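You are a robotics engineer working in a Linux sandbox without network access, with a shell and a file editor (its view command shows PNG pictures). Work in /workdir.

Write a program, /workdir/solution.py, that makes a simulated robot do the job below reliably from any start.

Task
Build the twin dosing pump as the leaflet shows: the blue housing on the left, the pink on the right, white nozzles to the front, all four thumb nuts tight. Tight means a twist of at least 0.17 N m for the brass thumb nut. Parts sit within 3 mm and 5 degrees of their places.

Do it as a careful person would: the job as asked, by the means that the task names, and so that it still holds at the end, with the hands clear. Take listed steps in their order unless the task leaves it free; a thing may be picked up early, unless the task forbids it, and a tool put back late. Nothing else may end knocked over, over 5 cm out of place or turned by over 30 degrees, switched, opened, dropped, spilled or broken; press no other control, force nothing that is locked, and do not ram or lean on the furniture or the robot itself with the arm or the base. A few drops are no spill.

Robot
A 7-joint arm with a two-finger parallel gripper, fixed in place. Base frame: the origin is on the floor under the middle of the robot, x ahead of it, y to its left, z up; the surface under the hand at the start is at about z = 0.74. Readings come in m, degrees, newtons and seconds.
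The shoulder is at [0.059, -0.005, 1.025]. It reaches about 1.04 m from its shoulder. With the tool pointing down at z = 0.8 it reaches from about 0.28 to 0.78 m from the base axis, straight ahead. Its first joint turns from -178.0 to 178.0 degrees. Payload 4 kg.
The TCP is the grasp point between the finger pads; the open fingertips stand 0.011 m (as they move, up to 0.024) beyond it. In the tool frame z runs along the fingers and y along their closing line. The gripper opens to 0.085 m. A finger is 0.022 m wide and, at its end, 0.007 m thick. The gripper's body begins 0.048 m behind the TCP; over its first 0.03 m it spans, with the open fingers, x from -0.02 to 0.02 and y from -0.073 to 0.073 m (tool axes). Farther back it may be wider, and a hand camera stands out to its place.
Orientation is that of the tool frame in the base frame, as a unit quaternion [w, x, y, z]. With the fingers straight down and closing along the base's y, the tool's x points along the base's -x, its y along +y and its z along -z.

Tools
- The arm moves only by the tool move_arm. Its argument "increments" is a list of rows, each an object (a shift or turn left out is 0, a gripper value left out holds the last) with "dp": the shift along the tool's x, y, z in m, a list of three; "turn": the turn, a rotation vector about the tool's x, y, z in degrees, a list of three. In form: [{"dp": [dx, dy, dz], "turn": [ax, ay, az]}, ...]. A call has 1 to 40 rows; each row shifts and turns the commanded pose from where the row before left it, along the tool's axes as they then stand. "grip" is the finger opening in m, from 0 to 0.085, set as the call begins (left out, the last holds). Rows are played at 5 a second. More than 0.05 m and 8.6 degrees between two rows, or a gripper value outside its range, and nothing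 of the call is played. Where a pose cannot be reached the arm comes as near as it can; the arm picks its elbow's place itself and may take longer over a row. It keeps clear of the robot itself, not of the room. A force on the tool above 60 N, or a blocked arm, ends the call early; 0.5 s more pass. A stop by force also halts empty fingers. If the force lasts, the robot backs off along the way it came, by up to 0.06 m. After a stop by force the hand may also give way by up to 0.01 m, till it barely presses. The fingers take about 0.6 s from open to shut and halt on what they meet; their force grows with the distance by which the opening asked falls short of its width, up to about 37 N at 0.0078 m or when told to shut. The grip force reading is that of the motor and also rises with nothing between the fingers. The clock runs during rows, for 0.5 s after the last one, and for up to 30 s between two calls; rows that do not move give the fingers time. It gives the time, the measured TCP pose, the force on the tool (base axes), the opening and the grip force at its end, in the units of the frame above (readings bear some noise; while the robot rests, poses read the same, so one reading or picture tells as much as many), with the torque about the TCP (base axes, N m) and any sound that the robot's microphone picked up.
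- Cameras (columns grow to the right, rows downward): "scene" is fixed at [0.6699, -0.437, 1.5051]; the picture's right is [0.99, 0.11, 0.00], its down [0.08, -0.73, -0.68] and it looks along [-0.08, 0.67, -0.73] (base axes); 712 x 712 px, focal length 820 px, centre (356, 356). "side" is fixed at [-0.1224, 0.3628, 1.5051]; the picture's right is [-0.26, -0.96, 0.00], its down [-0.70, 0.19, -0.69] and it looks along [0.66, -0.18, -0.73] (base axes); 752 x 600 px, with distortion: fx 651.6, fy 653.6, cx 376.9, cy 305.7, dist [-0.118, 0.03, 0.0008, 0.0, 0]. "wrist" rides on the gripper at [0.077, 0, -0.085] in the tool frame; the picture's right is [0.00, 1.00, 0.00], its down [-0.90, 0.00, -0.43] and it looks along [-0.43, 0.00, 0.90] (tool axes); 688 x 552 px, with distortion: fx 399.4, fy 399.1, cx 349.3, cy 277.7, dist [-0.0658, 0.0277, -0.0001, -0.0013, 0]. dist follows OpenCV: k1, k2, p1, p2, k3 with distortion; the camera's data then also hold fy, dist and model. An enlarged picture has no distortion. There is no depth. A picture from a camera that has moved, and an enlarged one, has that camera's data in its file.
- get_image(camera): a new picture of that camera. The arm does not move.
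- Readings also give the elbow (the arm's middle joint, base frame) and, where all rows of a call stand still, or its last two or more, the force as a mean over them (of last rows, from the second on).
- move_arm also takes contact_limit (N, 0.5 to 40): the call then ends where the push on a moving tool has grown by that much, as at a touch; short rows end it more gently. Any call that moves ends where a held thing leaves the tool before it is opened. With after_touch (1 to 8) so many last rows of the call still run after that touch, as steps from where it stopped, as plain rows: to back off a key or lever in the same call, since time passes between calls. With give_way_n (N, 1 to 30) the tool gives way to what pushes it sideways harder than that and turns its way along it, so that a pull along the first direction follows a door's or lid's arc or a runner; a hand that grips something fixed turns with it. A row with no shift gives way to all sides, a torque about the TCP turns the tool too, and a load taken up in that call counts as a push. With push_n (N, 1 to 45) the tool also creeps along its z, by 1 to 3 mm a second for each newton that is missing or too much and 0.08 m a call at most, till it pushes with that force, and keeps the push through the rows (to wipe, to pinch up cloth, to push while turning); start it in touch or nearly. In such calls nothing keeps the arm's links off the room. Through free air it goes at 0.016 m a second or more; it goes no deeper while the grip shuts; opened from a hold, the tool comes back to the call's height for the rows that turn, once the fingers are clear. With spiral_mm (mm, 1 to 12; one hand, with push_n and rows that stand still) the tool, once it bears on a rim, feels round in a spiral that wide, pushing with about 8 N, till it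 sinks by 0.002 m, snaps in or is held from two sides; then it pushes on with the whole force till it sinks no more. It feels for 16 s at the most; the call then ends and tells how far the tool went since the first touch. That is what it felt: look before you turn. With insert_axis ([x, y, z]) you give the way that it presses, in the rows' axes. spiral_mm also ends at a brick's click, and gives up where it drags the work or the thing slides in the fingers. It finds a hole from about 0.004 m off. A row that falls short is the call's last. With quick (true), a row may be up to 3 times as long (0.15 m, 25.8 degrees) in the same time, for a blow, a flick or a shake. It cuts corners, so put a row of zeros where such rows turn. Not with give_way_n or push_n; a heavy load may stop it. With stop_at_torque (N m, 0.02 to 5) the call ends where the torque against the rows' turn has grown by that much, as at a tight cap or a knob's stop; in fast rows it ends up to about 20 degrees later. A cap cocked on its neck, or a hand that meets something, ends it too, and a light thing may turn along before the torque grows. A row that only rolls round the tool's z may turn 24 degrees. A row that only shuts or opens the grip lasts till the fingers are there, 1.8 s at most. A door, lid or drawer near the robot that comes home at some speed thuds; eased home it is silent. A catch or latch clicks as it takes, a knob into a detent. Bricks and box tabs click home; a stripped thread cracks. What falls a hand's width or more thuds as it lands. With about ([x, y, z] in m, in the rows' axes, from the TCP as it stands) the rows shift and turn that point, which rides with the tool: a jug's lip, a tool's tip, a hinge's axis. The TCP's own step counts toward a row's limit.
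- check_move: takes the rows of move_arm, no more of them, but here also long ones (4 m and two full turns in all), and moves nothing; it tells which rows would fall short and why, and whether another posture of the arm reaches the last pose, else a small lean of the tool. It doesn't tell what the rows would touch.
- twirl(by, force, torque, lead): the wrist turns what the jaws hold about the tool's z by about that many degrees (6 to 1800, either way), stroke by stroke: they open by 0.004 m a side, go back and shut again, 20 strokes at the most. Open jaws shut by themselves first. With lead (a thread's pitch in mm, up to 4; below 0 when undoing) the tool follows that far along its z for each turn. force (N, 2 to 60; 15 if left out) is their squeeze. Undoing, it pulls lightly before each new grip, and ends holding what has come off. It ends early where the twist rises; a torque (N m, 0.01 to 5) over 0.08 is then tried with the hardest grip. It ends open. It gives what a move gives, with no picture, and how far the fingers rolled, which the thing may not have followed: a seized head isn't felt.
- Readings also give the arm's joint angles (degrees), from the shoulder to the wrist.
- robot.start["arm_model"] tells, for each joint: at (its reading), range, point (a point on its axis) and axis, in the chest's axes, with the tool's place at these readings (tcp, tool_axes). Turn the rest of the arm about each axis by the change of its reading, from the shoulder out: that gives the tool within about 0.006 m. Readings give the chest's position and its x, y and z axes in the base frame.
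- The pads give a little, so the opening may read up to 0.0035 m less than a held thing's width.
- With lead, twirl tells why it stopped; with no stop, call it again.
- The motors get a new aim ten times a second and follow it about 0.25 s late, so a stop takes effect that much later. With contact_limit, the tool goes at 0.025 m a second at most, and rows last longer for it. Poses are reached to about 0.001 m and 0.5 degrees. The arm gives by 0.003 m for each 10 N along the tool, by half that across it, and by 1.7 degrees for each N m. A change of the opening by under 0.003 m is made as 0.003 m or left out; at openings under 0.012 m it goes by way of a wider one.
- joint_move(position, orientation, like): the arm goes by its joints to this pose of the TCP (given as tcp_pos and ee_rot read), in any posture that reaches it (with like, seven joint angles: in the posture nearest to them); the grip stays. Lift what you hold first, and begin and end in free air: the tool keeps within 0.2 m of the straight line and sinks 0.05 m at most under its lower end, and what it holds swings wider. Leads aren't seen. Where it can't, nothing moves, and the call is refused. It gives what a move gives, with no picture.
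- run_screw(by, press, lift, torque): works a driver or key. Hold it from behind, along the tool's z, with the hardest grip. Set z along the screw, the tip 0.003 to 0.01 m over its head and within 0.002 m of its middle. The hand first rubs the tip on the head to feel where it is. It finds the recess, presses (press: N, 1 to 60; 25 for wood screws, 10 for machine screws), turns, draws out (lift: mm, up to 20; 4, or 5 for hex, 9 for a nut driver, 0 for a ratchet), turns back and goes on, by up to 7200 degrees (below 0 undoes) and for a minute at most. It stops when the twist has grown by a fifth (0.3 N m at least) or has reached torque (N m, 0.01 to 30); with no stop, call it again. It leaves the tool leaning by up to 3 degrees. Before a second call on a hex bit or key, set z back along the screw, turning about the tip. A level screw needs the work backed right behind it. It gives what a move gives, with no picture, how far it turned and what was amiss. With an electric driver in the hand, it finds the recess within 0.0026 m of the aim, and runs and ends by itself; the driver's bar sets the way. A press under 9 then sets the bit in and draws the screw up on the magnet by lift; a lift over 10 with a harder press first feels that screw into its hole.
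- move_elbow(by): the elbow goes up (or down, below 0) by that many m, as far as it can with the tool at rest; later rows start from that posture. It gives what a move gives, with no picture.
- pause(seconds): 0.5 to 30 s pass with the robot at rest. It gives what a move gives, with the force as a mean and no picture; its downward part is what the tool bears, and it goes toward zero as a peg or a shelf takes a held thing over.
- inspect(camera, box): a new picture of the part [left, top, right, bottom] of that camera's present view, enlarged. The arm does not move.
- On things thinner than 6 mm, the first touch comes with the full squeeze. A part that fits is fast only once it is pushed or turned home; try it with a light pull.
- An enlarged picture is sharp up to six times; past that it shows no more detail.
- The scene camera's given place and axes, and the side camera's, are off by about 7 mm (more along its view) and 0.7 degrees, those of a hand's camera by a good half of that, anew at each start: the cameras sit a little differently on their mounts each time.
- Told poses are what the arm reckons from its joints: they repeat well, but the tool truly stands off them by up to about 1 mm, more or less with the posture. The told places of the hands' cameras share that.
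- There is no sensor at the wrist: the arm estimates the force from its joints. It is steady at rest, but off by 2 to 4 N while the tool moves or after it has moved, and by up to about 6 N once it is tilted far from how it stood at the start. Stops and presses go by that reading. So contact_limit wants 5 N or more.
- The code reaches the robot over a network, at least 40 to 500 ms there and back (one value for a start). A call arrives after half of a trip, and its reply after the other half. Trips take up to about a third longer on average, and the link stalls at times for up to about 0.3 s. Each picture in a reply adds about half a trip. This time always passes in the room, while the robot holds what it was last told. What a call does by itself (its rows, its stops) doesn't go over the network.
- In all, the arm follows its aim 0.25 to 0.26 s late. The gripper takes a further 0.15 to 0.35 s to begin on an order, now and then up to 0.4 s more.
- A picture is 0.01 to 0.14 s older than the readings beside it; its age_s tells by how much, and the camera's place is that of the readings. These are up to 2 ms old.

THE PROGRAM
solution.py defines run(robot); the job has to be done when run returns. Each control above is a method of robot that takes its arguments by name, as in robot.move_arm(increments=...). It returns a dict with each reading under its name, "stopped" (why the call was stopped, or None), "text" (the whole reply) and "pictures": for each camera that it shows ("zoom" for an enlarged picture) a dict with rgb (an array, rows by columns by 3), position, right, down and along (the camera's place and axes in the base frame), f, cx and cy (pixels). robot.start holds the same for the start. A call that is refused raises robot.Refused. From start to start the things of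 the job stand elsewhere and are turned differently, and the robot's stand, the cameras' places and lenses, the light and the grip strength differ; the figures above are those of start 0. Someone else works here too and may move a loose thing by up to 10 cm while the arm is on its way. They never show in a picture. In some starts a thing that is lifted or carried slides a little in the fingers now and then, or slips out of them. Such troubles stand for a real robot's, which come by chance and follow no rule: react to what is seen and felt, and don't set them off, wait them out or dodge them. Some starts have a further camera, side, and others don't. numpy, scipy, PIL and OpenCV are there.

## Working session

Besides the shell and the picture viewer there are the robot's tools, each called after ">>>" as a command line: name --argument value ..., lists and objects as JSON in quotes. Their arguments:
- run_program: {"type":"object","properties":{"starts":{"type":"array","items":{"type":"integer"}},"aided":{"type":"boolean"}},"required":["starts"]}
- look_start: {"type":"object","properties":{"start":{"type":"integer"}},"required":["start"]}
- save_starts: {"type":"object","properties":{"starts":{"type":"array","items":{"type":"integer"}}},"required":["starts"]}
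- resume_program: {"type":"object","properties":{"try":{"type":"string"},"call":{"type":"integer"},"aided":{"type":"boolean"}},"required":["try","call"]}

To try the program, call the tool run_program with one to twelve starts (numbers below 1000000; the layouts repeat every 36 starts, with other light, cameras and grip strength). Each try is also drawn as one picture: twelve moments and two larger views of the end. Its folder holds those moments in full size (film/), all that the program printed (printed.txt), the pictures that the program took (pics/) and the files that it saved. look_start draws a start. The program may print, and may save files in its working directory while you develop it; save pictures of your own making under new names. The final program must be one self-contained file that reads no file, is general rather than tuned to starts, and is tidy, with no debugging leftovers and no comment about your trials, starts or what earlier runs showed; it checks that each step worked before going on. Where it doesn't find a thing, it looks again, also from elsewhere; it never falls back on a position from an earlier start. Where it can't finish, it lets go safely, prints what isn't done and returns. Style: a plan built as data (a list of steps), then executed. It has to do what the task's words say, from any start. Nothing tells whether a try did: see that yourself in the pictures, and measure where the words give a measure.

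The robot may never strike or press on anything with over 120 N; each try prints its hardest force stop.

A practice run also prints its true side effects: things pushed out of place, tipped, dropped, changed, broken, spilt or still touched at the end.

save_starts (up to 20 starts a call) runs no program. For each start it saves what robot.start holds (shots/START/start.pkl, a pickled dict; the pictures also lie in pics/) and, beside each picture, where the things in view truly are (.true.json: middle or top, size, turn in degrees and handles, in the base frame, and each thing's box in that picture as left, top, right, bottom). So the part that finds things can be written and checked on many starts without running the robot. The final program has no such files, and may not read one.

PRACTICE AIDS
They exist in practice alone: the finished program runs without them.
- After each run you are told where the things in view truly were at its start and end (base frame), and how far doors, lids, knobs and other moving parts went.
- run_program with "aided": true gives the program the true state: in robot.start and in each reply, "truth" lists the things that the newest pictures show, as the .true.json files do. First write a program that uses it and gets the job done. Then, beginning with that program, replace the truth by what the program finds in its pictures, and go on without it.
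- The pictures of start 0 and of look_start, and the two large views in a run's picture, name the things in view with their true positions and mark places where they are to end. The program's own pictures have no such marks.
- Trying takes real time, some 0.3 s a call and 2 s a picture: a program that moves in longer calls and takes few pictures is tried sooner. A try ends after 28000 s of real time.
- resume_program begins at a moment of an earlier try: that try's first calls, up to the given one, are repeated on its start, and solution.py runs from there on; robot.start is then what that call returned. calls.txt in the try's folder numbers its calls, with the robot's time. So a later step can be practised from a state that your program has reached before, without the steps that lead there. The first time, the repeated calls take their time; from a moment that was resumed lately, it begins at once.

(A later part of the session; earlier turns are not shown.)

```bash
cd /workdir/dev && cat p1_vision.py p2_parts.py
```

```text
"""Builds the twin dosing pump of the leaflet, guided by the wrist camera.

Lengths are in metres and angles in degrees, except where a name or a comment says mm.
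A pose is a 4 by 4 matrix. The frame of a part has its origin in the middle of its foot.
"""
from collections import namedtuple
from copy import copy
from dataclasses import dataclass, replace
from itertools import combinations, product

import cv2
import numpy as np
from scipy.spatial.transform import Rotation

MM = 1e-3
UP = np.array([0.0, 0.0, 1.0])


class Trouble(Exception):
    """Something did not work, and the step has to be tried afresh."""


# ---------------------------------------------------------------- geometry


def turn(vector):
    """Rotation matrix of a rotation vector in degrees."""
    return Rotation.from_rotvec(np.asarray(vector, float), degrees=True).as_matrix()


def turn_of(matrix):
    return Rotation.from_matrix(matrix).as_rotvec(degrees=True)


def frame(position=(0, 0, 0), rotation=None, yaw=0.0):
    pose = np.eye(4)
    pose[:3, :3] = turn([0, 0, yaw]) if rotation is None else rotation
    pose[:3, 3] = position
    return pose


def inverse(pose):
    return frame(-pose[:3, :3].T @ pose[:3, 3], pose[:3, :3].T)


def place(pose, points):
    return np.asarray(points, float) @ pose[:3, :3].T + pose[:3, 3]


def nudged(pose, step):
    """The pose shifted by step[:3] (mm) and turned about its origin by step[3:] (degrees)."""
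    return frame(pose[:3, 3] + np.asarray(step[:3]) * MM, turn(step[3:]) @ pose[:3, :3])


def yaw_of(pose):
    return float(np.degrees(np.arctan2(pose[1, 0], pose[0, 0])))


def wrap(angle, period=360.0):
    return (angle + period / 2) % period - period / 2


def apart(a, b):
    """The level distance between points."""
    return np.linalg.norm(a[..., :2] - b[..., :2], axis=-1)


def spaced(first, last, step):
    return np.linspace(first, last, int(np.ceil(abs(last - first) / step)) + 1)


class Shape:
    """Edges to look for and solids that hide them. Built in mm, z up from the foot."""

    def __init__(self):
        self.edges, self.cylinders, self.boxes = [], [], []
        self._skin = None

    def edge(self, points, tangents, outward, sign):
        """sign is 1 where the inside is the brighter side, -1 where it is the darker, else 0."""
        ones = np.ones((len(points), 1))
        self.edges.append(np.hstack([points * MM, tangents * ones, outward * ones, sign * ones]))

    def circle(self, x, y, z, r, count, sign=0):
        a = (np.arange(count) + 0.5) * 2 * np.pi / count
        out = np.stack([np.cos(a), np.sin(a), 0 * a], 1)
        self.edge([x, y, z] + r * out, np.cross([0, 0, 1], out), out, sign)

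    def polygon(self, corners, z, count, sign=0, margin=0.12):
        """A level polygon with its corners given counter-clockwise."""
        corners = np.array([[x, y, z] for x, y in corners], float)
        for a, b in zip(corners, np.roll(corners, -1, 0)):
            along = (b - a) / np.linalg.norm(b - a)
            share = np.linspace(margin, 1 - margin, count)[:, None]
            self.edge(a + share * (b - a), along, np.cross(along, [0, 0, 1]), sign)

    def rectangle(self, x, y, z, half_x, half_y, count, sign=0, yaw=0.0, margin=0.12):
        corners = np.array([[1, 1], [-1, 1], [-1, -1], [1, -1]]) * [half_x, half_y]
        self.polygon(corners @ turn([0, 0, yaw])[:2, :2].T + [x, y], z, count, sign, margin)

    def cylinder(self, x, y, low, high, r, count=0):
        """An upright solid; with count, its two outlines are edges as well."""
        self.cylinders.append((x * MM, y * MM, low * MM, high * MM, r * MM, count))

    def box(self, centre, half, yaw=0.0):
        self.boxes.append((frame(np.array(centre) * MM, yaw=yaw), np.array(half) * MM))

    def add(self, other, pose):
        """Takes in another shape that stands upright at the pose."""
        rows = np.vstack(other.edges)
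        turned = (rows[:, 3:9].reshape(-1, 3) @ pose[:3, :3].T).reshape(-1, 6)
        self.edges.append(np.hstack([place(pose, rows[:, :3]), turned, rows[:, 9:]]))
        for x, y, low, high, r, count in other.cylinders:
            x, y, z = place(pose, [x, y, 0])
            self.cylinders.append((x, y, z + low, z + high, r, count))
        self.boxes += [(pose @ box, half) for box, half in other.boxes]

    def samples(self, eye):
        """Rows of point, tangent, outward direction and sign, as seen from eye."""
        rows = list(self.edges)
        for x, y, low, high, r, count in self.cylinders:
            dx, dy = eye[0] - x, eye[1] - y
            spread = np.arccos(min(1.0, r / max(np.hypot(dx, dy), 1e-9)))
            for a in np.arctan2(dy, dx) + np.array([spread, -spread]):
                c, s = np.cos(a), np.sin(a)
                row = np.tile([x + r * c, y + r * s, 0, 0, 0, 1, c, s, 0, 0], (count, 1))
                row[:, 2] = low + (high - low) * np.linspace(0.15, 0.9, count)
                rows.append(row)
        return np.vstack(rows)

    def skin(self):
        """Points that cover the solids' sides and tops."""
        if self._skin is None:
            points = []
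            for x, y, low, high, r, _ in self.cylinders:
                rings = [(r, z) for z in spaced(low, high, 3 * MM)] + [(q, high) for q in spaced(0, r, 5 * MM)]
                for q, z in rings:
                    a = spaced(0, 2 * np.pi, min(0.6, 2.5 * MM / max(q, 1e-4)))
                    points.append(np.stack([x + q * np.cos(a), y + q * np.sin(a), z + 0 * a], 1))
            for pose, half in self.boxes:
                step = np.clip(np.sort(half)[1] / 6, 2.5 * MM, 10 * MM)
                grid = np.stack(np.meshgrid(*(spaced(-h, h, step) for h in half)), -1).reshape(-1, 3)
                points.append(place(pose, grid[(np.abs(grid) >= half - 1e-9).any(1)]))
            self._skin = np.vstack(points)
        return self._skin

    def hides(self, points, eye, grow):
        """Which points lie behind the solids, these being grown by grow (m)."""
        hidden = np.zeros(len(points), bool)
        ray = eye - points
        ray = np.where(np.abs(ray) < 1e-9, 1e-9, ray)
        a = (ray[:, :2] ** 2).sum(1)
        for x, y, low, high, r, _ in self.cylinders:
            d = points[:, :2] - [x, y]
            b = (d * ray[:, :2]).sum(1)
            root = b * b - a * ((d * d).sum(1) - (r + grow) ** 2)
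            half = np.sqrt(np.maximum(root, 0))
            z0, z1 = (low - grow - points[:, 2]) / ray[:, 2], (high + grow - points[:, 2]) / ray[:, 2]
            enter = np.maximum(np.maximum((-b - half) / a, np.minimum(z0, z1)), 0)
            leave = np.minimum(np.minimum((-b + half) / a, np.maximum(z0, z1)), 1)
            hidden |= (root > 0) & (enter < leave)
        for pose, half in self.boxes:
            p, d = (points - pose[:3, 3]) @ pose[:3, :3], ray @ pose[:3, :3]
            d = np.where(np.abs(d) < 1e-9, 1e-9, d)
            t0, t1 = (-half - grow - p) / d, (half + grow - p) / d
            hidden |= np.maximum(np.minimum(t0, t1).max(1), 0) < np.minimum(np.maximum(t0, t1).min(1), 1)
        return hidden


# ---------------------------------------------------------------- pictures

class View:
    """A picture with its camera. told is the camera's pose as read, pose the corrected one."""

    def __init__(self, picture, correction=np.eye(4)):
        self.rgb = np.asarray(picture["rgb"], np.uint8)
        axes = np.stack([picture["right"], picture["down"], picture["along"]], 1)
        self.told = frame(picture["position"], Rotation.from_matrix(axes).as_matrix())
        self.pose = self.told @ correction
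        self.focal = np.array([picture["f"], picture.get("fy", picture["f"])])
        self.centre = np.array([picture["cx"], picture["cy"]]) - 0.5
        self.dist = picture.get("dist")
        self.size = np.array(self.rgb.shape[1::-1])
        self.blockers, self.layout = [], None
        self._slopes = {}

    def behind(self, *blockers):
        """The same view, with more things in the way."""
        view = copy(self)
        view.blockers = self.blockers + list(blockers)
        return view

    def bare(self):
        view = copy(self)
        view.blockers = []
        return view

    def project(self, points):
        local = (np.asarray(points, float) - self.pose[:3, 3]) @ self.pose[:3, :3]
        flat = local[..., :2] / np.maximum(local[..., 2:], 1e-3)
        if self.dist is not None:
            k1, k2, p1, p2, k3 = self.dist
            x, y = flat[..., 0], flat[..., 1]
            r2 = np.minimum(x * x + y * y, 2.0)
            k = 1 + r2 * (k1 + r2 * (k2 + r2 * k3))
            flat = np.stack([x * k + 2 * p1 * x * y + p2 * (r2 + 2 * x * x),
                             y * k + p1 * (r2 + 2 * y * y) + 2 * p2 * x * y], -1)
        return flat * self.focal + self.centre

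    def flat(self, corner, size, z, step):
        """The picture laid out on the level z, x along its columns, with a mask of what it covers."""
        x, y = (corner[i] + step * np.arange(size[i]) for i in (0, 1))
        grid = np.stack([*np.meshgrid(x, y), np.full((len(y), len(x)), z)], -1)
        pixels = self.project(grid)
        image = cv2.remap(self.rgb, pixels.astype(np.float32), None, cv2.INTER_CUBIC)
        return image, self.inside(pixels)

    def colour(self, points):
        """The mean colour at the points, as logarithms."""
        pixels = self.project(points).astype(np.float32)
        return np.log(cv2.remap(self.rgb, pixels[None], None, cv2.INTER_LINEAR)[0].mean(0) + 8.0)

    def inside(self, pixels, margin=2):
        return ((pixels >= margin) & (pixels < self.size - 1 - margin)).all(-1)

    def blocked(self, points):
        """Which points lie behind the blockers; each is a shape, its pose, and a margin (m)."""
        hidden = np.zeros(len(points), bool)
        for shape, pose, margin in self.blockers:
            back = inverse(pose)
            hidden |= shape.hides(place(back, points), place(back, self.pose[:3, 3]), margin)
        return hidden

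    def shows(self, points):
        return self.inside(self.project(points), 10).all() and not self.blocked(points).any()

    def scale(self, point):
        """Pixels to a millimetre at that point."""
        return self.focal[0] * MM / max((point - self.pose[:3, 3]) @ self.pose[:3, 2], 0.01)

    def slopes(self, blur):
        """Colour gradients along columns and rows, as the height of a step edge."""
        blur = round(blur * 2) / 2
        if blur not in self._slopes:
            smooth = cv2.GaussianBlur(np.sqrt(self.rgb.astype(np.float32) + 8) * 16, (0, 0), blur)
            gain = 2.5 * np.hypot(blur, 1.0) / 8
            self._slopes[blur] = [cv2.Sobel(smooth, cv2.CV_32F, i, 1 - i, scale=gain) for i in (1, 0)]
        return self._slopes[blur]

    def outline(self, shape, pose):
        """The shape's visible edge samples: their index, points, pixels, normals and signs."""
        eye = place(inverse(pose), self.pose[:3, 3])
        rows = shape.samples(eye)
        points = place(pose, rows[:, :3])
        pixels = self.project(points)
        keep = self.inside(pixels, 4) & ~shape.hides(rows[:, :3], eye, -0.15 * MM) & ~self.blocked(points)
        tangent = self.project(place(pose, rows[:, :3] + 1e-4 * rows[:, 3:6])) - pixels
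        outward = self.project(place(pose, rows[:, :3] + 1e-4 * rows[:, 6:9])) - pixels
        length = np.linalg.norm(tangent, axis=1)
        keep &= length > 0.01 * self.scale(pose[:3, 3])
        normal = tangent[:, ::-1] * [1, -1] / np.maximum(length, 1e-9)[:, None]
        normal *= np.where((normal * outward).sum(1) < 0, -1, 1)[:, None]
        return np.flatnonzero(keep), rows[keep, :3], pixels[keep], normal[keep], rows[keep, 9]

    def strength(self, pixels, normal, sign, blur):
        """How much of an edge with that normal and sign lies at pixels (samples by places by 2)."""
        at = np.ascontiguousarray(pixels, np.float32)
        gx, gy = (cv2.remap(g, at, None, cv2.INTER_LINEAR) for g in self.slopes(blur))
        nx, ny = (normal[:, i, None, None].astype(np.float32) for i in (0, 1))
        across, along = gx * nx + gy * ny, gy * nx - gx * ny
        size = np.sqrt(np.einsum("ijk,ijk->ij", across, across) / 3)
        stray = np.sqrt(np.einsum("ijk,ijk->ij", along, along) / 3)
        wrong = across.sum(2) * sign[:, None] > 0
        return np.where(wrong, 0, size) * (stray < 0.6 * size + 1)

    def match(self, shape, pose, reach):
        """The picture's edges within reach (mm) of the shape's: index, points, normals, pixels, weights."""
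        index, points, pixels, normal, sign = self.outline(shape, pose)
        if not len(index):
            return index, points, normal, pixels, sign
        span = max(2.5, reach * self.scale(pose[:3, 3]))
        blur = float(np.clip(span / 6, 1, 3))
        offsets = np.arange(-np.ceil(span) - 1, np.ceil(span) + 2)
        s = self.strength(pixels[:, None] + offsets[None, :, None] * normal[:, None], normal, sign, blur)
        before, here, after = s[:, :-2], s[:, 1:-1], s[:, 2:]
        peak = (here > before) & (here >= after) & (here > 5) & (before > 0) & (after > 0)
        worth = peak * here / (here + 25) * np.exp(-(offsets[1:-1] / span) ** 2)
        best, each = worth.argmax(1), np.arange(len(s))
        a, b, c = before[each, best], here[each, best], after[each, best]
        shift = offsets[1:-1][best] + 0.5 * (a - c) / np.minimum(a - 2 * b + c, -1e-6) * peak[each, best]
        return index, points, normal, pixels + shift[:, None] * normal, peak[each, best] * b / (b + 12)


Fit = namedtuple("Fit", "pose share count doubt")


def misfit(view, pose, points, normal, found):
    """Distances (mm) of model points from the edges found, and their change with a nudge of the pose."""
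    world = place(pose, points)
    pixels, scale = view.project(world), view.scale(pose[:3, 3])
    slope = np.stack([((view.project(world + 0.1 * MM * axis) - pixels) * normal).sum(1)
                      for axis in np.eye(3)], 1) / (0.1 * scale)
    lever = np.cross((world - pose[:3, 3]) / MM, slope) * np.pi / 180
    return ((pixels - found) * normal).sum(1) / scale, np.hstack([slope, lever])


def offset(pose, origin):
    """The nudge that takes origin to pose."""
    return np.concatenate([(pose[:3, 3] - origin[:3, 3]) / MM, turn_of(pose[:3, :3] @ origin[:3, :3].T)])


def fit(shape, pose, views, spread, reaches=(1.5, 0.8, 0.4), expected=None, axes=np.eye(3)):
    """Moves the shape onto the pictures' edges.

    spread tells how far (mm, degrees, along the given axes) it may be from expected. share is the
    part of its visible outline that then lies on an edge, doubt the covariance of the pose found.
    """
    expected = pose if expected is None else expected
    basis = np.kron(np.eye(2), axes)
    prior = basis @ np.diag(np.asarray(spread, float) ** -2) @ basis.T
    for reach in reaches:
        matches = [view.match(shape, pose, reach)[1:] for view in views]
        for _ in range(4):
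            matrix, pull, good, count = prior.copy(), prior @ offset(pose, expected), 0, 0
            for view, (points, normal, found, weight) in zip(views, matches):
                pixel = 1 / view.scale(pose[:3, 3])
                error, slopes = misfit(view, pose, points, normal, found)
                trust = weight / (1 + (error / max(reach / 4, 0.6 * pixel)) ** 2) / max(0.12, 0.6 * pixel) ** 2
                matrix += slopes.T @ (slopes * trust[:, None])
                pull += slopes.T @ (error * trust)
                good += ((weight > 0) & (np.abs(error) < max(0.25, 0.9 * pixel))).sum()
                count += len(points)
            pose = nudged(pose, -np.linalg.solve(matrix, pull))
    return Fit(pose, good / max(count, 12), count, np.linalg.inv(matrix))


def seek(shape, poses, views, shifts, grain):
    """Of all the poses, each moved by all the shifts (m, grain mm apart), the one that fits best."""
    best, best_score = poses[0], -1.0
    for pose in poses:
        total, count = np.zeros(len(shifts)), 0
        for view in views:
            _, points, _, normal, sign = view.outline(shape, pose)
            if len(points):
                blur = float(np.clip(0.6 * grain * view.scale(pose[:3, 3]), 1, 5))
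                pixels = view.project(place(pose, points)[:, None] + shifts)
                s = view.strength(pixels, normal, sign, blur)
                total += (s / (s + 20)).sum(0)
                count += len(points)
        if total.max() / (count + 10) > best_score:
            best_score = total.max() / (count + 10)
            best = frame(pose[:3, 3] + shifts[total.argmax()], pose[:3, :3])
    return best


def lattice(*ranges):
    """All combinations of the values (mm) along x, y and z, as shifts in m."""
    return np.array(list(product(*ranges)), float) * MM


def spun(pose, angles):
    return [pose @ frame(yaw=angle) for angle in angles]


class Layout:
    """The edges of some views, laid out on the level z. Their directions are kept as doubled angles."""

    def __init__(self, views, middle, half, z, step):
        self.corner, self.z, self.step = np.asarray(middle[:2]) - half, z, step
        count = int(2 * half / step)
        total, cover = np.zeros((count, count), np.complex64), np.zeros((count, count), np.float32)
        for view in views:
            image, seen = view.flat(self.corner, (count, count), z, step)
            smooth = cv2.GaussianBlur(np.sqrt(image.astype(np.float32) + 8) * 16, (0, 0), 0.8)
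            slope = cv2.Sobel(smooth, cv2.CV_32F, 1, 0) + 1j * cv2.Sobel(smooth, cv2.CV_32F, 0, 1)
            field = (slope * slope).mean(2)
            total += field / (np.abs(field) + 600) * seen
            cover += seen
        self.field = total / np.maximum(cover, 1)

    def response(self, points, normals):
        """How well an outline (complex points about its middle, and their normals) fits at each place."""
        half = int(np.abs(points).max() / self.step) + 2
        kernel = np.zeros((2 * half + 1, 2 * half + 1), np.complex64)
        x, y = (np.round(part / self.step).astype(int) + half for part in (points.real, points.imag))
        np.add.at(kernel, (y, x), normals ** 2 / len(points))
        return sum(cv2.filter2D(part(self.field), -1, part(kernel), borderType=cv2.BORDER_CONSTANT)
                   for part in (np.real, np.imag))

    def best_turns(self, edges, yaws):
        """For each place, how well the level edges of a shape fit there at best, and at which of the yaws."""
        points, normals = edges[:, 0] + 1j * edges[:, 1], edges[:, 6] + 1j * edges[:, 7]
        best, turns = np.zeros(self.field.shape), np.zeros(self.field.shape)
        for yaw, spin in zip(yaws, np.exp(1j * np.radians(yaws))):
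            response = self.response(points * spin, normals * spin)
            turns[response > best] = yaw
            best = np.maximum(best, response)
        return best, turns

    def peaks(self, response, apart, least, count):
        """The best places in a response: their x and y, and their index in it."""
        size = 2 * int(apart / self.step) + 1
        rows, columns = np.nonzero((response == cv2.dilate(response, np.ones((size, size)))) & (response > least))
        best = np.argsort(-response[rows, columns])[:count]
        return [(self.corner + self.step * np.array([columns[i], rows[i]]), (rows[i], columns[i])) for i in best]


# ---------------------------------------------------------------- the parts (sizes in mm)

TABLE_Z, CLEAR_Z, LEAFLET_LEAN = 0.74, 0.875, 58.0
TRAY, TRAY_FLOOR, RIM = np.array([130.0, 135.0]), 4.0, 14.0
DECK, DISC, SHAFT_TOP, THREAD, STUD_TOP = 53.0, 57.0, 69.2, 108.2, 112.0
BODY, SHAFT_X, STUD, PIN_CIRCLE, PITCH = np.array([112.5, 52.5]), 56.0, 28.5, 18.0, 1.0
ROTOR_TOP, PIN_TOP, PLATE_TOP = 7.9, 31.0, 48.7
NUT_SEAT = DECK + PLATE_TOP
PINS = PIN_CIRCLE * np.array([[1, 0], [-1, 0], [0, 1], [0, -1]])


def drive_shape():
    """The labelled front faces -y."""
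    shape = Shape()
    shape.box([0, 0, DECK / 2], [*BODY, DECK / 2])
    for x in (-SHAFT_X, SHAFT_X):
        shape.circle(x, 0, DISC, 25, 40, 1)
        shape.circle(x, 0, 54.5, 27, 48, -1)
        shape.cylinder(x, 0, DECK, DISC, 25)
        shape.rectangle(x, 0, SHAFT_TOP, 3.45, 3.45, 4, 1)
        shape.box([x, 0, SHAFT_TOP - 6], [3.5, 3.5, 6])
        for corner in (-STUD, STUD):
            shape.circle(x + corner, corner, STUD_TOP, 1.52, 12)
            shape.cylinder(x + corner, corner, DECK, 99.5, 4.2)
            shape.cylinder(x + corner, corner, 103, STUD_TOP - 1, 2.5, 6)
    return shape


def rotor_shape():
    shape = Shape()
    shape.circle(0, 0, ROTOR_TOP, 25, 64)
    shape.circle(0, 0, 0, 25, 48)
    shape.cylinder(0, 0, 0, ROTOR_TOP, 25)
    shape.rectangle(0, 0, ROTOR_TOP, 4.35, 4.35, 4)
    for x, y in PINS:
        shape.circle(x, y, PIN_TOP, 1.52, 12)
        shape.cylinder(x, y, ROTOR_TOP, 24, 2.5, 5)
        shape.cylinder(x, y, 24, PIN_TOP - 1, 2.5, 4)
    return shape


def roller_shape():
    shape = Shape()
    shape.circle(0, 0, 16, 2.92, 24, -1)
    shape.circle(0, 0, 16, 7, 40)
    shape.circle(0, 0, 0, 7, 32)
    shape.cylinder(0, 0, 0, 16, 7, 6)
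    return shape


def cage_shape():
    shape = Shape()
    shape.circle(0, 0, 4.7, 24, 64)
    shape.circle(0, 0, 0, 24, 48)
    shape.cylinder(0, 0, 0, 4.7, 24)
    shape.cylinder(0, 0, 4.7, 14.5, 7.45, 3)
    for x, y in PINS:
        shape.circle(x, y, 4.7, 2.97, 16)
    return shape


def housing_shape():
    """The nozzles point to -y. The lid is clear, so it hides nothing."""
    shape = Shape()
    shape.circle(0, 0, 45, 30.95, 56)
    shape.circle(0, 0, 45, 27.3, 56)
    shape.cylinder(0, 0, 0, 45, 30.95)
    shape.rectangle(0, 0, PLATE_TOP, 36.8, 36.8, 12)
    for corner in (-STUD, STUD):
        shape.circle(corner, corner, PLATE_TOP, 3.28, 16)
    shape.box([0, 0, 55], [14, 6, 6.4], -45)
    shape.rectangle(0, 0, 61.5, 13.7, 5.8, 7, 0, -45, 0.2)
    return shape


def housing_bulk():
    shape = housing_shape()
    shape.box([0, 0, PLATE_TOP / 2], [37, 37, PLATE_TOP / 2])
    for x in (-15, 15):
        shape.box([x, -37, 13], [5, 10, 13])
    return shape


def nut_shape():
    shape = Shape()
    shape.circle(0, 0, 13, 2.8, 32, -1)
    angles, radii = np.radians(np.arange(0, 360, 10)), np.tile([12.5, 11.7], 18)
    shape.polygon(np.stack([radii * np.cos(angles), radii * np.sin(angles)], 1), 13, 2, margin=0.33)
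    shape.cylinder(0, 0, 4, 13, 11.7)
    return shape


def tray_shape():
    shape = Shape()
    shape.rectangle(0, 0, RIM, *TRAY, 24, 1, margin=0.06)
    shape.rectangle(0, 0, RIM, *(TRAY - 3), 24, -1, margin=0.06)
    for side in (-1, 1):
        shape.box([side * (TRAY[0] - 1.5), 0, RIM / 2], [2, TRAY[1], RIM / 2])
        shape.box([0, side * (TRAY[1] - 1.5), RIM / 2], [TRAY[0], 2, RIM / 2])
    return shape


@dataclass(eq=False)
class Kind:
    name: str
    shape: Shape
    radius: float
    height: float
    period: float        # it looks the same after this turn; 0 if it is round
    rings: tuple         # the level of its most telling circles, then their radii
    grips: tuple = ()    # the closing direction (None for any) and the width of each way to hold it
    tip: float = 0.0     # the level of the fingertips on it
    ledge: float = 0.0   # the level of what lies under the fingertips
    patch: tuple = None  # the radius and level of a circle that shows its colour
    tint: tuple = None   # the ranges of log(red / green) and log(green / blue) there
    bulk: Shape = None

    def __post_init__(self):
        self.bulk = self.bulk or self.shape


DRIVE = Kind("drive", drive_shape(), 115, STUD_TOP, 180, (54.5, 27))
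ROTOR = Kind("rotor", rotor_shape(), 25, PIN_TOP, 90, (ROTOR_TOP, 25), ((None, 50),), 1.5,
             patch=(11, ROTOR_TOP), tint=((-0.2, 0.14), (-0.3, 0.14)))
ROLLER = Kind("roller", roller_shape(), 7, 16, 0, (16, 2.9, 7), ((None, 14),), 7,
              patch=(5, 16), tint=((-0.15, 0.15), (-0.2, 0.25)))
CAGE = Kind("roller cage", cage_shape(), 24, 15, 90, (4.7, 24), ((None, 14.9),), 8, 4.7,
            patch=(12, 4.7), tint=((0.15, 1.2), (0.03, 1.6)))
BLUE = Kind("blue housing", housing_shape(), 52, 62, 360, (45, 27.3, 31), ((45, 11.8), (-45, 27.4)), 50.5,
            PLATE_TOP, patch=(3, 62), tint=((-1.2, -0.1), (-1.3, -0.2)), bulk=housing_bulk())
PINK = replace(BLUE, name="pink housing", tint=((0.08, 0.9), (-0.7, -0.05)))
NUT = Kind("thumb nut", nut_shape(), 12.5, 13, 20, (13, 2.8, 12.1), ((None, 24.6),), 4.5)
PARTS = (BLUE, PINK, CAGE, ROTOR, ROLLER, NUT)
TRAY_SHAPE = tray_shape()


@dataclass(eq=False)
class Thing:
    kind: Kind
    pose: np.ndarray

    @property
    def position(self):
        return self.pose[:3, 3]

    @property
    def middle(self):
        return place(self.pose, [0, 0, self.kind.height * MM / 2])


# ---------------------------------------------------------------- the plan

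@dataclass(eq=False)
class Step:
    """A part goes to the spot (mm) on the part of an earlier step, or on the drive if base is None."""
    name: str
    kind: Kind
    base: "Step"
    spot: tuple
    entry: float       # how high above its seat it meets what guides it


def make_plan():
    sides = (("left", -SHAFT_X, BLUE), ("right", SHAFT_X, PINK))
    rotors = [Step(f"{side} rotor", ROTOR, None, (x, 0, DISC), SHAFT_TOP - DISC) for side, x, _ in sides]
    rollers = [Step(f"roller {i + 1} of the {rotor.name}", ROLLER, rotor, (*pin, ROTOR_TOP), PIN_TOP - ROTOR_TOP)
               for rotor in rotors for i, pin in enumerate(PINS)]
    level = ROTOR_TOP + ROLLER.height
    cages = [Step(f"cage of the {rotor.name}", CAGE, rotor, (0, 0, level), PIN_TOP - level) for rotor in rotors]
    housings = [Step(kind.name, kind, None, (x, 0, DECK), 33) for _, x, kind in sides]
    nuts = [Step(f"{row} thumb nut on the {side}", NUT, None, (x + y, y, NUT_SEAT), STUD_TOP - NUT_SEAT)
            for side, x, _ in sides for row, y in (("front", -STUD), ("back", STUD))]
    return rotors + rollers + cages + housings + nuts


PLAN = make_plan()
```

```bash
cd /workdir/dev && cat p3_hand.py p4_eyes.py
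```

```text
# ---------------------------------------------------------------- the hand

FLIP = np.diag([1.0, -1.0, -1.0])
WIDE_OPEN = 85.0


def fingertip(opening):
    """How far (mm) the fingertips stand beyond the TCP at that opening (mm)."""
    return 24.1 - 57 + np.sqrt(57 ** 2 - (opening / 2 - 6) ** 2)


def finger_blocks(opening, closing_to):
    """A finger as blocks (mm): half its width along x, then its span along y and along z."""
    inner, half, tip = closing_to / 2, opening / 2, fingertip(closing_to)
    return [(11, inner, half + 7, tip - 38, tip),
            (7.5, inner + 6, half + 14, tip - 40, tip - 6.4),
            (14.5, inner + 1, half + 15, tip - 60, tip - 39),
            (14.5, inner + 1, half + 32, tip - 62, tip - 45),
            (18, 0, half + 44, tip - 80, tip - 58)]


def finger_shape(opening):
    """What the fingers hide from the camera."""
    shape = Shape()
    for side, (x, near, far, top, bottom) in product((-1, 1), finger_blocks(opening, opening)):
        shape.box([0, side * (near + far) / 2, (top + bottom) / 2], [x, (far - near) / 2, (bottom - top) / 2])
    return shape


def clearance(tool, opening, closing_to, points):
    """How far (mm) the points are from the hand while its fingers go from one opening to the other."""
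    half, tip = opening / 2, fingertip(closing_to)
    webs = [(7.5, half, half + out, tip - 46, tip - up) for out, up in ((18, 13), (23, 23), (28, 34))]
    blocks = [(-x, x, *rest) for x, *rest in finger_blocks(opening, closing_to) + webs]
    blocks += [(-20, 20, 0, 65 + 0.2 * half, -100, tip - 70), (-55, 99, 0, 18, -125, -80),
               (-42, 42, 0, 45, -330, -96), (0, 80, 0, 46, -176, -130)]
    low, high = np.array(blocks, np.float32).reshape(-1, 3, 2).transpose(2, 0, 1)
    lowest = place(tool, np.array([[-11, 0, tip], [11, 0, tip]]) * MM)[:, 2].min()
    local = (place(inverse(tool), points[points[:, 2] > lowest - 1.2 * MM]) / MM).astype(np.float32)
    local[:, 1] = np.abs(local[:, 1])
    out = np.maximum(low - local[:, None], local[:, None] - high)
    return float((np.linalg.norm(np.maximum(out, 0), axis=2) + np.minimum(out.max(2), 0)).min(initial=99))


def pointing(heading, tilt=0.0):
    """Fingers down and the camera's side towards heading; tilt swings the fingers that way."""
    return turn([0, 0, heading]) @ FLIP @ turn([0, tilt, 0])


def heading_of(pose):
    return float(np.degrees(np.arctan2(pose[0, 1], -pose[1, 1])))


def raised(pose, height):
    return frame(pose[:3, 3] + height * UP, pose[:3, :3])


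class Hand:
    """Moves the tool to poses, and keeps track of the pose that the arm was last told to take."""

    def __init__(self, robot):
        self.robot = robot
        model, chest = robot.start["arm_model"], np.array(robot.start["chest position"])
        joints = np.array(model["point"])
        self.shoulder = chest + [*joints[0, :2], joints[1, 2]]
        self.length = np.linalg.norm(joints[5] - model["tcp"])
        self.upper, self.lower = np.linalg.norm(joints[[3, 5]] - joints[[1, 3]], axis=1)
        self.span = [abs(self.upper + self.lower * np.exp(1j * np.radians(bend))) for bend in (141, 20)]
        self.skew, self.skews = np.zeros(3), []
        self.resume(robot.start)

    def read(self, reply):
        w, x, y, z = reply["ee_rot"]
        self.reply, self.joints = reply, reply["joint angles"]
        self.pose = frame(np.array(reply["tcp_pos"]) + self.skew, Rotation.from_quat([x, y, z, w]).as_matrix())
        self.opening = reply["grip_width"] / MM
        return reply

    def learn(self, pose):
        """The tool scatters a little about its aim, so each reading betters the estimate of that aim."""
        error = offset(pose, self.aim)
        for part, limit in ((slice(0, 3), 2.0), (slice(3, 6), 1.0)):
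            if np.abs(error[part]).max() > limit:
                self.doubt[part] += 1.0
        gain = self.doubt / (self.doubt + np.repeat([0.08, 0.05], 3))
        self.aim, self.doubt = nudged(self.aim, gain * error), (1 - gain) * self.doubt

    def align(self, tool):
        """The camera's told place is a little off the tool's; the hand takes on the camera's reckoning."""
        self.skews = self.skews[-6:] + [tool[:3, 3] - self.pose[:3, 3] + self.skew]
        shift = np.median(self.skews, 0) - self.skew
        self.skew += shift
        self.pose[:3, 3] += shift
        self.aim = frame(self.aim[:3, 3] + shift, self.aim[:3, :3])

    def resume(self, reply):
        """Takes up the pose at which a call that steers by itself has left the tool."""
        self.read(reply)
        self.aim, self.doubt = self.pose.copy(), np.full(6, 0.3)
        return reply

    def bearing(self, point):
        return float(np.degrees(np.arctan2(point[1] - self.shoulder[1], point[0] - self.shoulder[0])))

    def around(self, bearing, distance, z):
        return np.append(self.shoulder[:2] + turn([0, 0, bearing])[:2, 0] * distance, z)

    def twist(self, pose, near=0.0):
        """The tool's heading against the arm's, which is about what the last joint reads."""
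        return near + wrap(heading_of(pose) - self.bearing(pose[:3, 3]) - near)

    def stretch(self, pose):
        """From the shoulder to the wrist at that pose."""
        return pose[:3, 3] - self.length * pose[:3, 2] - self.shoulder

    def reaches(self, pose):
        return self.span[0] <= np.linalg.norm(self.stretch(pose)) <= self.span[1]

    def wrist(self, pose):
        """The sizes of the fifth and sixth joints' angles at that pose, with the elbow up."""
        arm = self.stretch(pose)
        length, level = np.linalg.norm(arm), np.linalg.norm(arm[:2])
        droop = np.arccos(np.clip((length ** 2 + self.lower ** 2 - self.upper ** 2) / (2 * length * self.lower), -1, 1))
        side = np.cross(UP, arm) / level
        hinge = np.cross(turn(np.degrees(droop) * side) @ arm / length, pose[:3, 2])
        size = max(np.linalg.norm(hinge), 1e-6)
        return np.degrees([np.arccos(np.clip(hinge @ side / size, -1, 1)), np.arcsin(min(size, 1))])

    def within_reach(self, pose):
        """The pose, moved towards the robot or away from it as far as the arm needs."""
        arm = self.stretch(pose)
        length = np.clip(np.linalg.norm(arm), *self.span)
        level = np.sqrt(max(length ** 2 - arm[2] ** 2, 0.01))
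        return frame(pose[:3, 3] + np.append(arm[:2] * (level / np.linalg.norm(arm[:2]) - 1), 0), pose[:3, :3])

    def line(self, start, end, step, angle=8.0):
        change = offset(end, start)
        count = int(max(1, np.ceil(np.linalg.norm(change[:3]) * MM / step),
                        np.ceil(np.linalg.norm(change[3:]) / angle)))
        return [nudged(start, change * (i + 1) / count) for i in range(count)]

    def follow(self, poses, grip=None, **limits):
        """Plays the poses as rows. Returns why the call stopped, or None."""
        for first in range(0, len(poses), 40):
            rows, aim = rows_through(self.aim, poses[first:first + 40])
            way = np.repeat(np.linalg.norm([[row["dp"], row["turn"]] for row in rows], axis=2).sum(0) / [MM, 1], 3)
            if grip is not None:
                limits["grip"] = float(np.clip(grip, 0, WIDE_OPEN)) * MM
            start = self.aim
            reply = self.read(self.robot.move_arm(increments=rows, **limits))
            if reply["stopped"]:
                trail = [start] + poses[first:first + 40]
                self.aim = nearest_on(trail, self.pose[:3, 3])
                self.doubt += np.repeat([0.05, 0.005], 3)
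            else:
                self.aim = aim
                self.doubt += (way * np.repeat([0.002, 0.001], 3)) ** 2 + np.repeat([0.002, 0.0005], 3)
            self.learn(self.pose)
            if reply["stopped"]:
                return reply["stopped"]
        return None

    def run(self, poses, grip=None):
        """Plays rows that are to meet nothing."""
        stopped = self.follow(poses, grip)
        if stopped:
            raise Trouble("a move was stopped: " + stopped)
        error = offset(self.pose, poses[-1])
        if np.linalg.norm(error[:3]) > 8 or np.linalg.norm(error[3:]) > 3:
            raise Trouble("the arm fell short of its aim")

    def go(self, pose, grip=None, step=0.03):
        self.run(self.line(self.aim, pose, step) + [pose], grip)

    def feel(self, pose, force, step=1.5 * MM):
        """Goes straight to the pose unless it meets something; returns the way left to go, in mm."""
        self.follow(self.line(self.aim, pose, step, 2.0), contact_limit=force)
        return float(np.linalg.norm(self.pose[:3, 3] - pose[:3, 3]) / MM)

    def set_grip(self, opening):
        self.follow([self.aim], opening)
        self.follow([self.aim])
        return self.opening

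    def route(self, goal, level):
        """Poses that rise to the level, cross over with the wrist inside its range, and come down to the goal."""
        start = self.aim
        ends = [self.within_reach(raised(pose, max(0.0, level - pose[2, 3]))) for pose in (start, goal)]
        headings = [self.twist(start, self.joints[6]) + self.bearing(start[:3, 3]),
                    self.twist(goal) + self.bearing(goal[:3, 3])]
        leans = [turn_of(pointing(heading).T @ pose[:3, :3]) for heading, pose in zip(headings, ends)]
        swing = abs(headings[1] - headings[0]) + np.linalg.norm(leans[1] - leans[0])
        count = int(max(1, np.ceil(np.linalg.norm(ends[1][:3, 3] - ends[0][:3, 3]) / 0.03), np.ceil(swing / 8)))
        way = [ends[0]]
        for share in np.arange(1, count + 1) / count:
            position, heading, lean = (a + share * (b - a) for a, b in ([e[:3, 3] for e in ends], headings, leans))
            way.append(self.within_reach(frame(position, pointing(heading) @ turn(lean))))
        poses = []
        for a, b in zip([start] + way, way + [goal]):
            poses += self.line(a, b, 0.035, 8.3)
        return poses + [goal]

    def travel(self, goal, level, grip=None):
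        self.run(self.route(goal, level), grip)

    def can_travel(self, goal, level):
        poses = self.route(goal, level)
        rows, _ = rows_through(self.aim, poses[::-(len(poses) // 40 + 1)][::-1])
        return "fall short" not in self.robot.check_move(increments=rows)["text"]

    def rise(self, level):
        """Goes straight up to the level, and inwards as far as its reach demands."""
        above = self.within_reach(raised(self.aim, max(0.0, level - self.aim[2, 3])))
        low = raised(self.aim, np.clip(level - self.aim[2, 3], 0, 0.04))
        self.follow(self.line(self.aim, low, 0.01) + self.line(low, above, 0.02) + [above])

    def unwind(self):
        """If the arm has drifted into an odd posture, it goes high up and takes the usual one."""
        _, shoulder, elbow, _, forearm, wrist, last = self.joints
        if shoulder < -15 or abs(elbow) > 75 or abs(forearm) > 75 or wrist < 0 or abs(last) > 172:
            self.rise(1.1)
            bearing = self.bearing(self.aim[:3, 3])
            x, y, z, w = Rotation.from_matrix(pointing(bearing)).as_quat().tolist()
            try:
                self.resume(self.robot.joint_move(position=self.around(bearing, 0.45, 1.12).tolist(),
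                                                  orientation=[w, x, y, z], like=[bearing, 15, 0, 70, 0, 95, 0]))
            except self.robot.Refused:
                self.resume(self.robot.move_elbow(by=0.3))


def rows_through(aim, poses):
    """The rows that lead from aim through the poses, and the aim that they end at."""
    rows = []
    for pose in poses:
        shift = np.round(place(inverse(aim), pose[:3, 3]), 4)
        swing = np.round(turn_of(aim[:3, :3].T @ pose[:3, :3]), 2)
        rows.append({"dp": shift.tolist(), "turn": swing.tolist()})
        aim = aim @ frame(shift, turn(swing))
    return rows, aim


def nearest_on(trail, point):
    """The pose along the trail of poses that lies nearest to the point."""
    spots = []
    for a, b in zip(trail, trail[1:]):
        step = b[:3, 3] - a[:3, 3]
        share = np.clip((point - a[:3, 3]) @ step / max(step @ step, 1e-12), 0, 1)
        spots.append(nudged(a, share * offset(b, a)))
    return min(spots, key=lambda pose: np.linalg.norm(pose[:3, 3] - point))


# ---------------------------------------------------------------- the wrist camera

MOUNT = frame([0.077, 0, -0.085], turn([0, -25.5, 0]) @ turn([0, 0, 90]))
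SIGHT = np.array([-0.3, 0, 0.95])


def calibrate(sightings, correction):
    """Works out how the camera sits on its mount, from fits of the drive made at several stations.

    A sighting is the corrected camera pose with the fit made from it. Returns the new correction,
    the drive's pose, and how badly each sighting agrees with them (1 is as expected).
    """
    first = sightings[0][1].pose
    drive = frame([*first[:2, 3], TABLE_Z], yaw=yaw_of(first))
    prior = np.diag(np.array([4, 4, 6, 0.5, 0.5, 0.5, 100, 100, 0.8, 0.1, 0.1, 100]) ** -2.0)
    matrix, pull, equations = prior.copy(), prior @ np.append(offset(correction, np.eye(4)), np.zeros(6)), []
    for camera, found in sightings:
        axes = camera[:3, :3]
        lever = np.cross(axes.T, (found.pose[:3, 3] - camera[:3, 3]) / MM).T * np.pi / 180
        sway = np.block([[axes, lever], [np.zeros((3, 3)), axes]])
        weight = np.linalg.inv(4 * found.doubt + sway @ np.diag(np.repeat([0.25, 0.05], 3) ** 2) @ sway.T)
        slopes, error = np.hstack([sway, -np.eye(6)]), offset(found.pose, drive)
        matrix += slopes.T @ weight @ slopes
        pull += slopes.T @ weight @ error
        equations.append((slopes, error, weight))
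    step = -np.linalg.solve(matrix, pull)
    misfits = [np.sqrt((e + s @ step) @ w @ (e + s @ step) / 6) for s, e, w in equations]
    return correction @ nudged(np.eye(4), step[:6]), nudged(drive, step[6:]), misfits


def locate(kind, pose, views, slack, swing=0.0, rise=1.0):
    """Fits a thing that stands upright within slack (mm) and swing (degrees) of the pose."""
    grain = max(0.7, slack / 7)
    steps = spaced(-slack, slack, grain)
    angles = spaced(-swing, swing, np.degrees(1.5 * grain / kind.radius)) if kind.period else [0]
    start = seek(kind.shape, spun(pose, angles), views[-1:], lattice(steps, steps, [0]), grain)
    reaches = [reach for reach in (6, 3) if reach < 3 * grain] + [1.5, 0.8, 0.4]
    return fit(kind.shape, start, views, (slack, slack, rise, 0.2, 0.2, swing + 1), reaches, pose)


def locate_held(kind, view, grasp):
    """Fits the part in the fingers. It is near grasp, unless it has slid or swung between the pads."""
    pose, axes = view.tool @ grasp, view.tool[:3, :3]
    found = fit(kind.shape, pose, [view], (2, 1, 2, 1, 4, 2), axes=axes)
    if found.share < 0.6:
        pads = view.tool @ frame([0, 0, 0.018])
        poses = [pads @ frame(rotation=turn([0, swing, 0])) @ inverse(pads) @ pose for swing in range(-24, 25, 3)]
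        shifts = lattice(spaced(-8, 8, 0.8), [0], spaced(-4, 10, 0.8)) @ axes.T
        slid = fit(kind.shape, seek(kind.shape, poses, [view], shifts, 0.8), [view], (2, 1, 2, 1, 4, 2), axes=axes)
        found = max(found, slid, key=lambda each: each.share + 0.05 * (each is found))
    return found


def ring_places(view, level, radii, count):
    """Where the view shows circles of these radii (mm) on that level, the best first."""
    eye, along = view.pose[:3, 3], view.pose[:3, 2]
    if view.layout is None:
        distance = (TABLE_Z - eye[2]) / along[2]
        view.layout = Layout([view], eye + distance * along, 1.1 * distance, TABLE_Z, distance / 380)
    gain = (eye[2] - TABLE_Z) / (eye[2] - level)
    normals = np.tile(np.exp(2j * np.pi * np.arange(90) / 90), len(radii))
    response = view.layout.response(np.repeat(radii, 90) * MM * gain * normals, normals)
    return [eye[:2] + (xy - eye[:2]) / gain for xy, _ in view.layout.peaks(response, 8 * MM, 0.22, count)]


def has_colour(kind, pose, view):
    if kind.tint is None:
        return True
    (radius, level), angles = kind.patch, np.radians(np.arange(22.5, 360, 45))
    points = np.column_stack([radius * np.cos(angles), radius * np.sin(angles), np.full(8, level)]) * MM
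    ratios = -np.diff(view.colour(place(pose, points)))
    return all(low < ratio < high for ratio, (low, high) in zip(ratios, kind.tint))


def detect(view, kind):
    """Where the view may show things of that kind standing on the table or in a tray, the likeliest first."""
    z, fits = TABLE_Z + TRAY_FLOOR * MM / 2, []
    near = lattice((-1.5, 0, 1.5), (-1.5, 0, 1.5), [0])
    for xy in ring_places(view, z + kind.rings[0] * MM, kind.rings[1:], 14 if kind.radius < 20 else 4):
        pose = frame([*xy, z])
        if has_colour(kind, pose, view):
            pose = seek(kind.shape, spun(pose, np.arange(0, min(kind.period, 180) or 1, 4)), [view], near, 1.5)
            fits.append(fit(kind.shape, pose, [view], (3, 3, 3, 0.2, 0.2, 5), (3, 1.5, 0.8)))
    least = 0.5 * sum(map(len, kind.shape.edges))
    return [found.pose for found in sorted(fits, key=lambda found: -found.share)
            if found.share > 0.35 and found.count > least]


def nozzle_evidence(view, pose):
    """Positive if white nozzles show where a housing at that pose has them, negative if they don't."""
    eye, evidence = view.pose[:3, 3], 0.0
    for x in (-15, 15):
        line = lattice([x], np.linspace(-45, -39, 5), [21])
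        points = place(pose, line)
        if view.shows(points) and not BLUE.shape.hides(line, place(inverse(pose), eye), 2 * MM).any():
            across = np.cross(pose[:3, 1], points[2] - eye)
            blue = {step: view.colour(points + step * MM * across / np.linalg.norm(across))[2]
                    for step in (-7, -5, -1.5, 0, 1.5, 5, 7)}
            flank = max(min(blue[-7], blue[-5]), min(blue[5], blue[7]))
            evidence += np.clip(max(blue[-1.5], blue[0], blue[1.5]) - flank - 0.12, -0.15, 0.3)
    return evidence


def facing(view, pose):
    """Positive if the housing faces as the pose says, negative if it faces the other way."""
    return nozzle_evidence(view, pose) - nozzle_evidence(view, pose @ frame(yaw=180))


def label_contrast(view, drive):
    """How much redder the face at -y is on its right than on its left. The front has a blue and a pink label."""
    colours = [np.median([view.colour(place(drive, lattice([side * x], [-BODY[1]], (26, 31, 36, 41))))
                          for x in range(16, 100, 5)], 0) for side in (-1, 1)]
    return float((colours[1] - colours[0]) @ [1, 0, -1])


def detect_drive(view, shape, rings):
    """The best fit of the drive that the view offers, or None. rings are the top circles of its two sides."""
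    fits = []
    for a, b in product(*(ring_places(view, TABLE_Z + ring[0] * MM, ring[1:], 6) for ring in rings)):
        if abs(np.linalg.norm(b - a) / MM - 2 * SHAFT_X) < 8:
            pose = frame([*(a + b) / 2, TABLE_Z], yaw=np.degrees(np.arctan2(*(b - a)[::-1])))
            fits.append(fit(shape, pose, [view], (5, 5, 8, 0.5, 0.5, 3), (3, 1.5, 0.8)))
    return max((found for found in fits if found.share > 0.38), key=lambda found: found.share, default=None)


def detect_trays(views, middle):
    layout = Layout(views, middle, 0.6, TABLE_Z + RIM * MM, 2.5 * MM)
    score, yaws = layout.best_turns(np.vstack(TRAY_SHAPE.edges), np.arange(0, 180, 1.5))
    fits = [fit(TRAY_SHAPE, frame([*xy, TABLE_Z], yaw=yaws[index]), views, (4, 4, 0.5, 0.1, 0.1, 2), (4, 2, 1))
            for xy, index in layout.peaks(score, 0.12, 0.25, 5)]
    return [found.pose for found in fits if found.share > 0.33]


def detect_leaflet(views, trays, robot):
    """Points that cover the leaflet, which leans back from a straight foot behind the two trays."""
    left, right = sorted((tray[:3, 3] for tray in trays), key=lambda at: np.arctan2(*(at - robot)[1::-1]))[::-1]
    row = frame((left + right) / 2, yaw=np.degrees(np.arctan2(*(right - left)[1::-1])))
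    layout = Layout(views, place(row, [0, 0.2, 0]), 0.35, TABLE_Z, 2.5 * MM)
    foot = Shape()
    foot.edge(lattice(spaced(-190, 190, 4), [0], [0]) / MM, [1, 0, 0], [0, 1, 0], 0)
    score, yaws = layout.best_turns(foot.edges[0], yaw_of(row) + np.arange(-12, 13, 1))
    for xy, index in layout.peaks(score, 0.04, 0.4, 10):
        if place(inverse(row), [*xy, 0])[1] > (TRAY[1] + 10) * MM:
            board = frame([*xy, TABLE_Z], turn([0, 0, yaws[index]]) @ turn([LEAFLET_LEAN, 0, 0]))
            return place(board, lattice(spaced(-250, 250, 10), spaced(0, 310, 10), [10]))
    return np.zeros((0, 3))


class Eyes:
    """Takes pictures with the wrist camera."""

    def __init__(self, robot, hand):
        self.robot, self.hand = robot, hand
        self.correction = np.eye(4)
        self.lens = View(robot.start["pictures"]["wrist"])

    def view(self, picture):
        view = View(picture, self.correction)
        view.tool = view.told @ inverse(MOUNT)
        view.blockers.append((finger_shape(self.hand.opening), view.tool, 1.2 * MM))
        self.hand.align(view.tool)
        return view

    def whole(self):
        return self.view(self.robot.get_image(camera="wrist")["pictures"]["wrist"])

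    def station(self, point, heading, tilt, distance):
        """A pose of the tool from which the camera sees the point, clear of the fingers, at that distance."""
        axes = pointing(heading, tilt)
        return self.hand.within_reach(frame(point - axes @ (distance * SIGHT + MOUNT[:3, 3]), axes))

    def close_up(self, point, radius):
        """An enlarged view of what lies within radius (mm) of the point."""
        lens = self.lens
        lens.pose = self.hand.pose @ MOUNT @ self.correction
        half = np.clip(2 * radius * lens.scale(point) / lens.size[1], 1 / 6, 0.95) * lens.size / 2
        middle = np.clip(lens.project(point), half + 1, lens.size - half - 1)
        box = np.round([*(middle - half), *(middle + half)], 1).tolist()
        return self.view(self.robot.inspect(camera="wrist", box=box)["pictures"]["zoom"])
```

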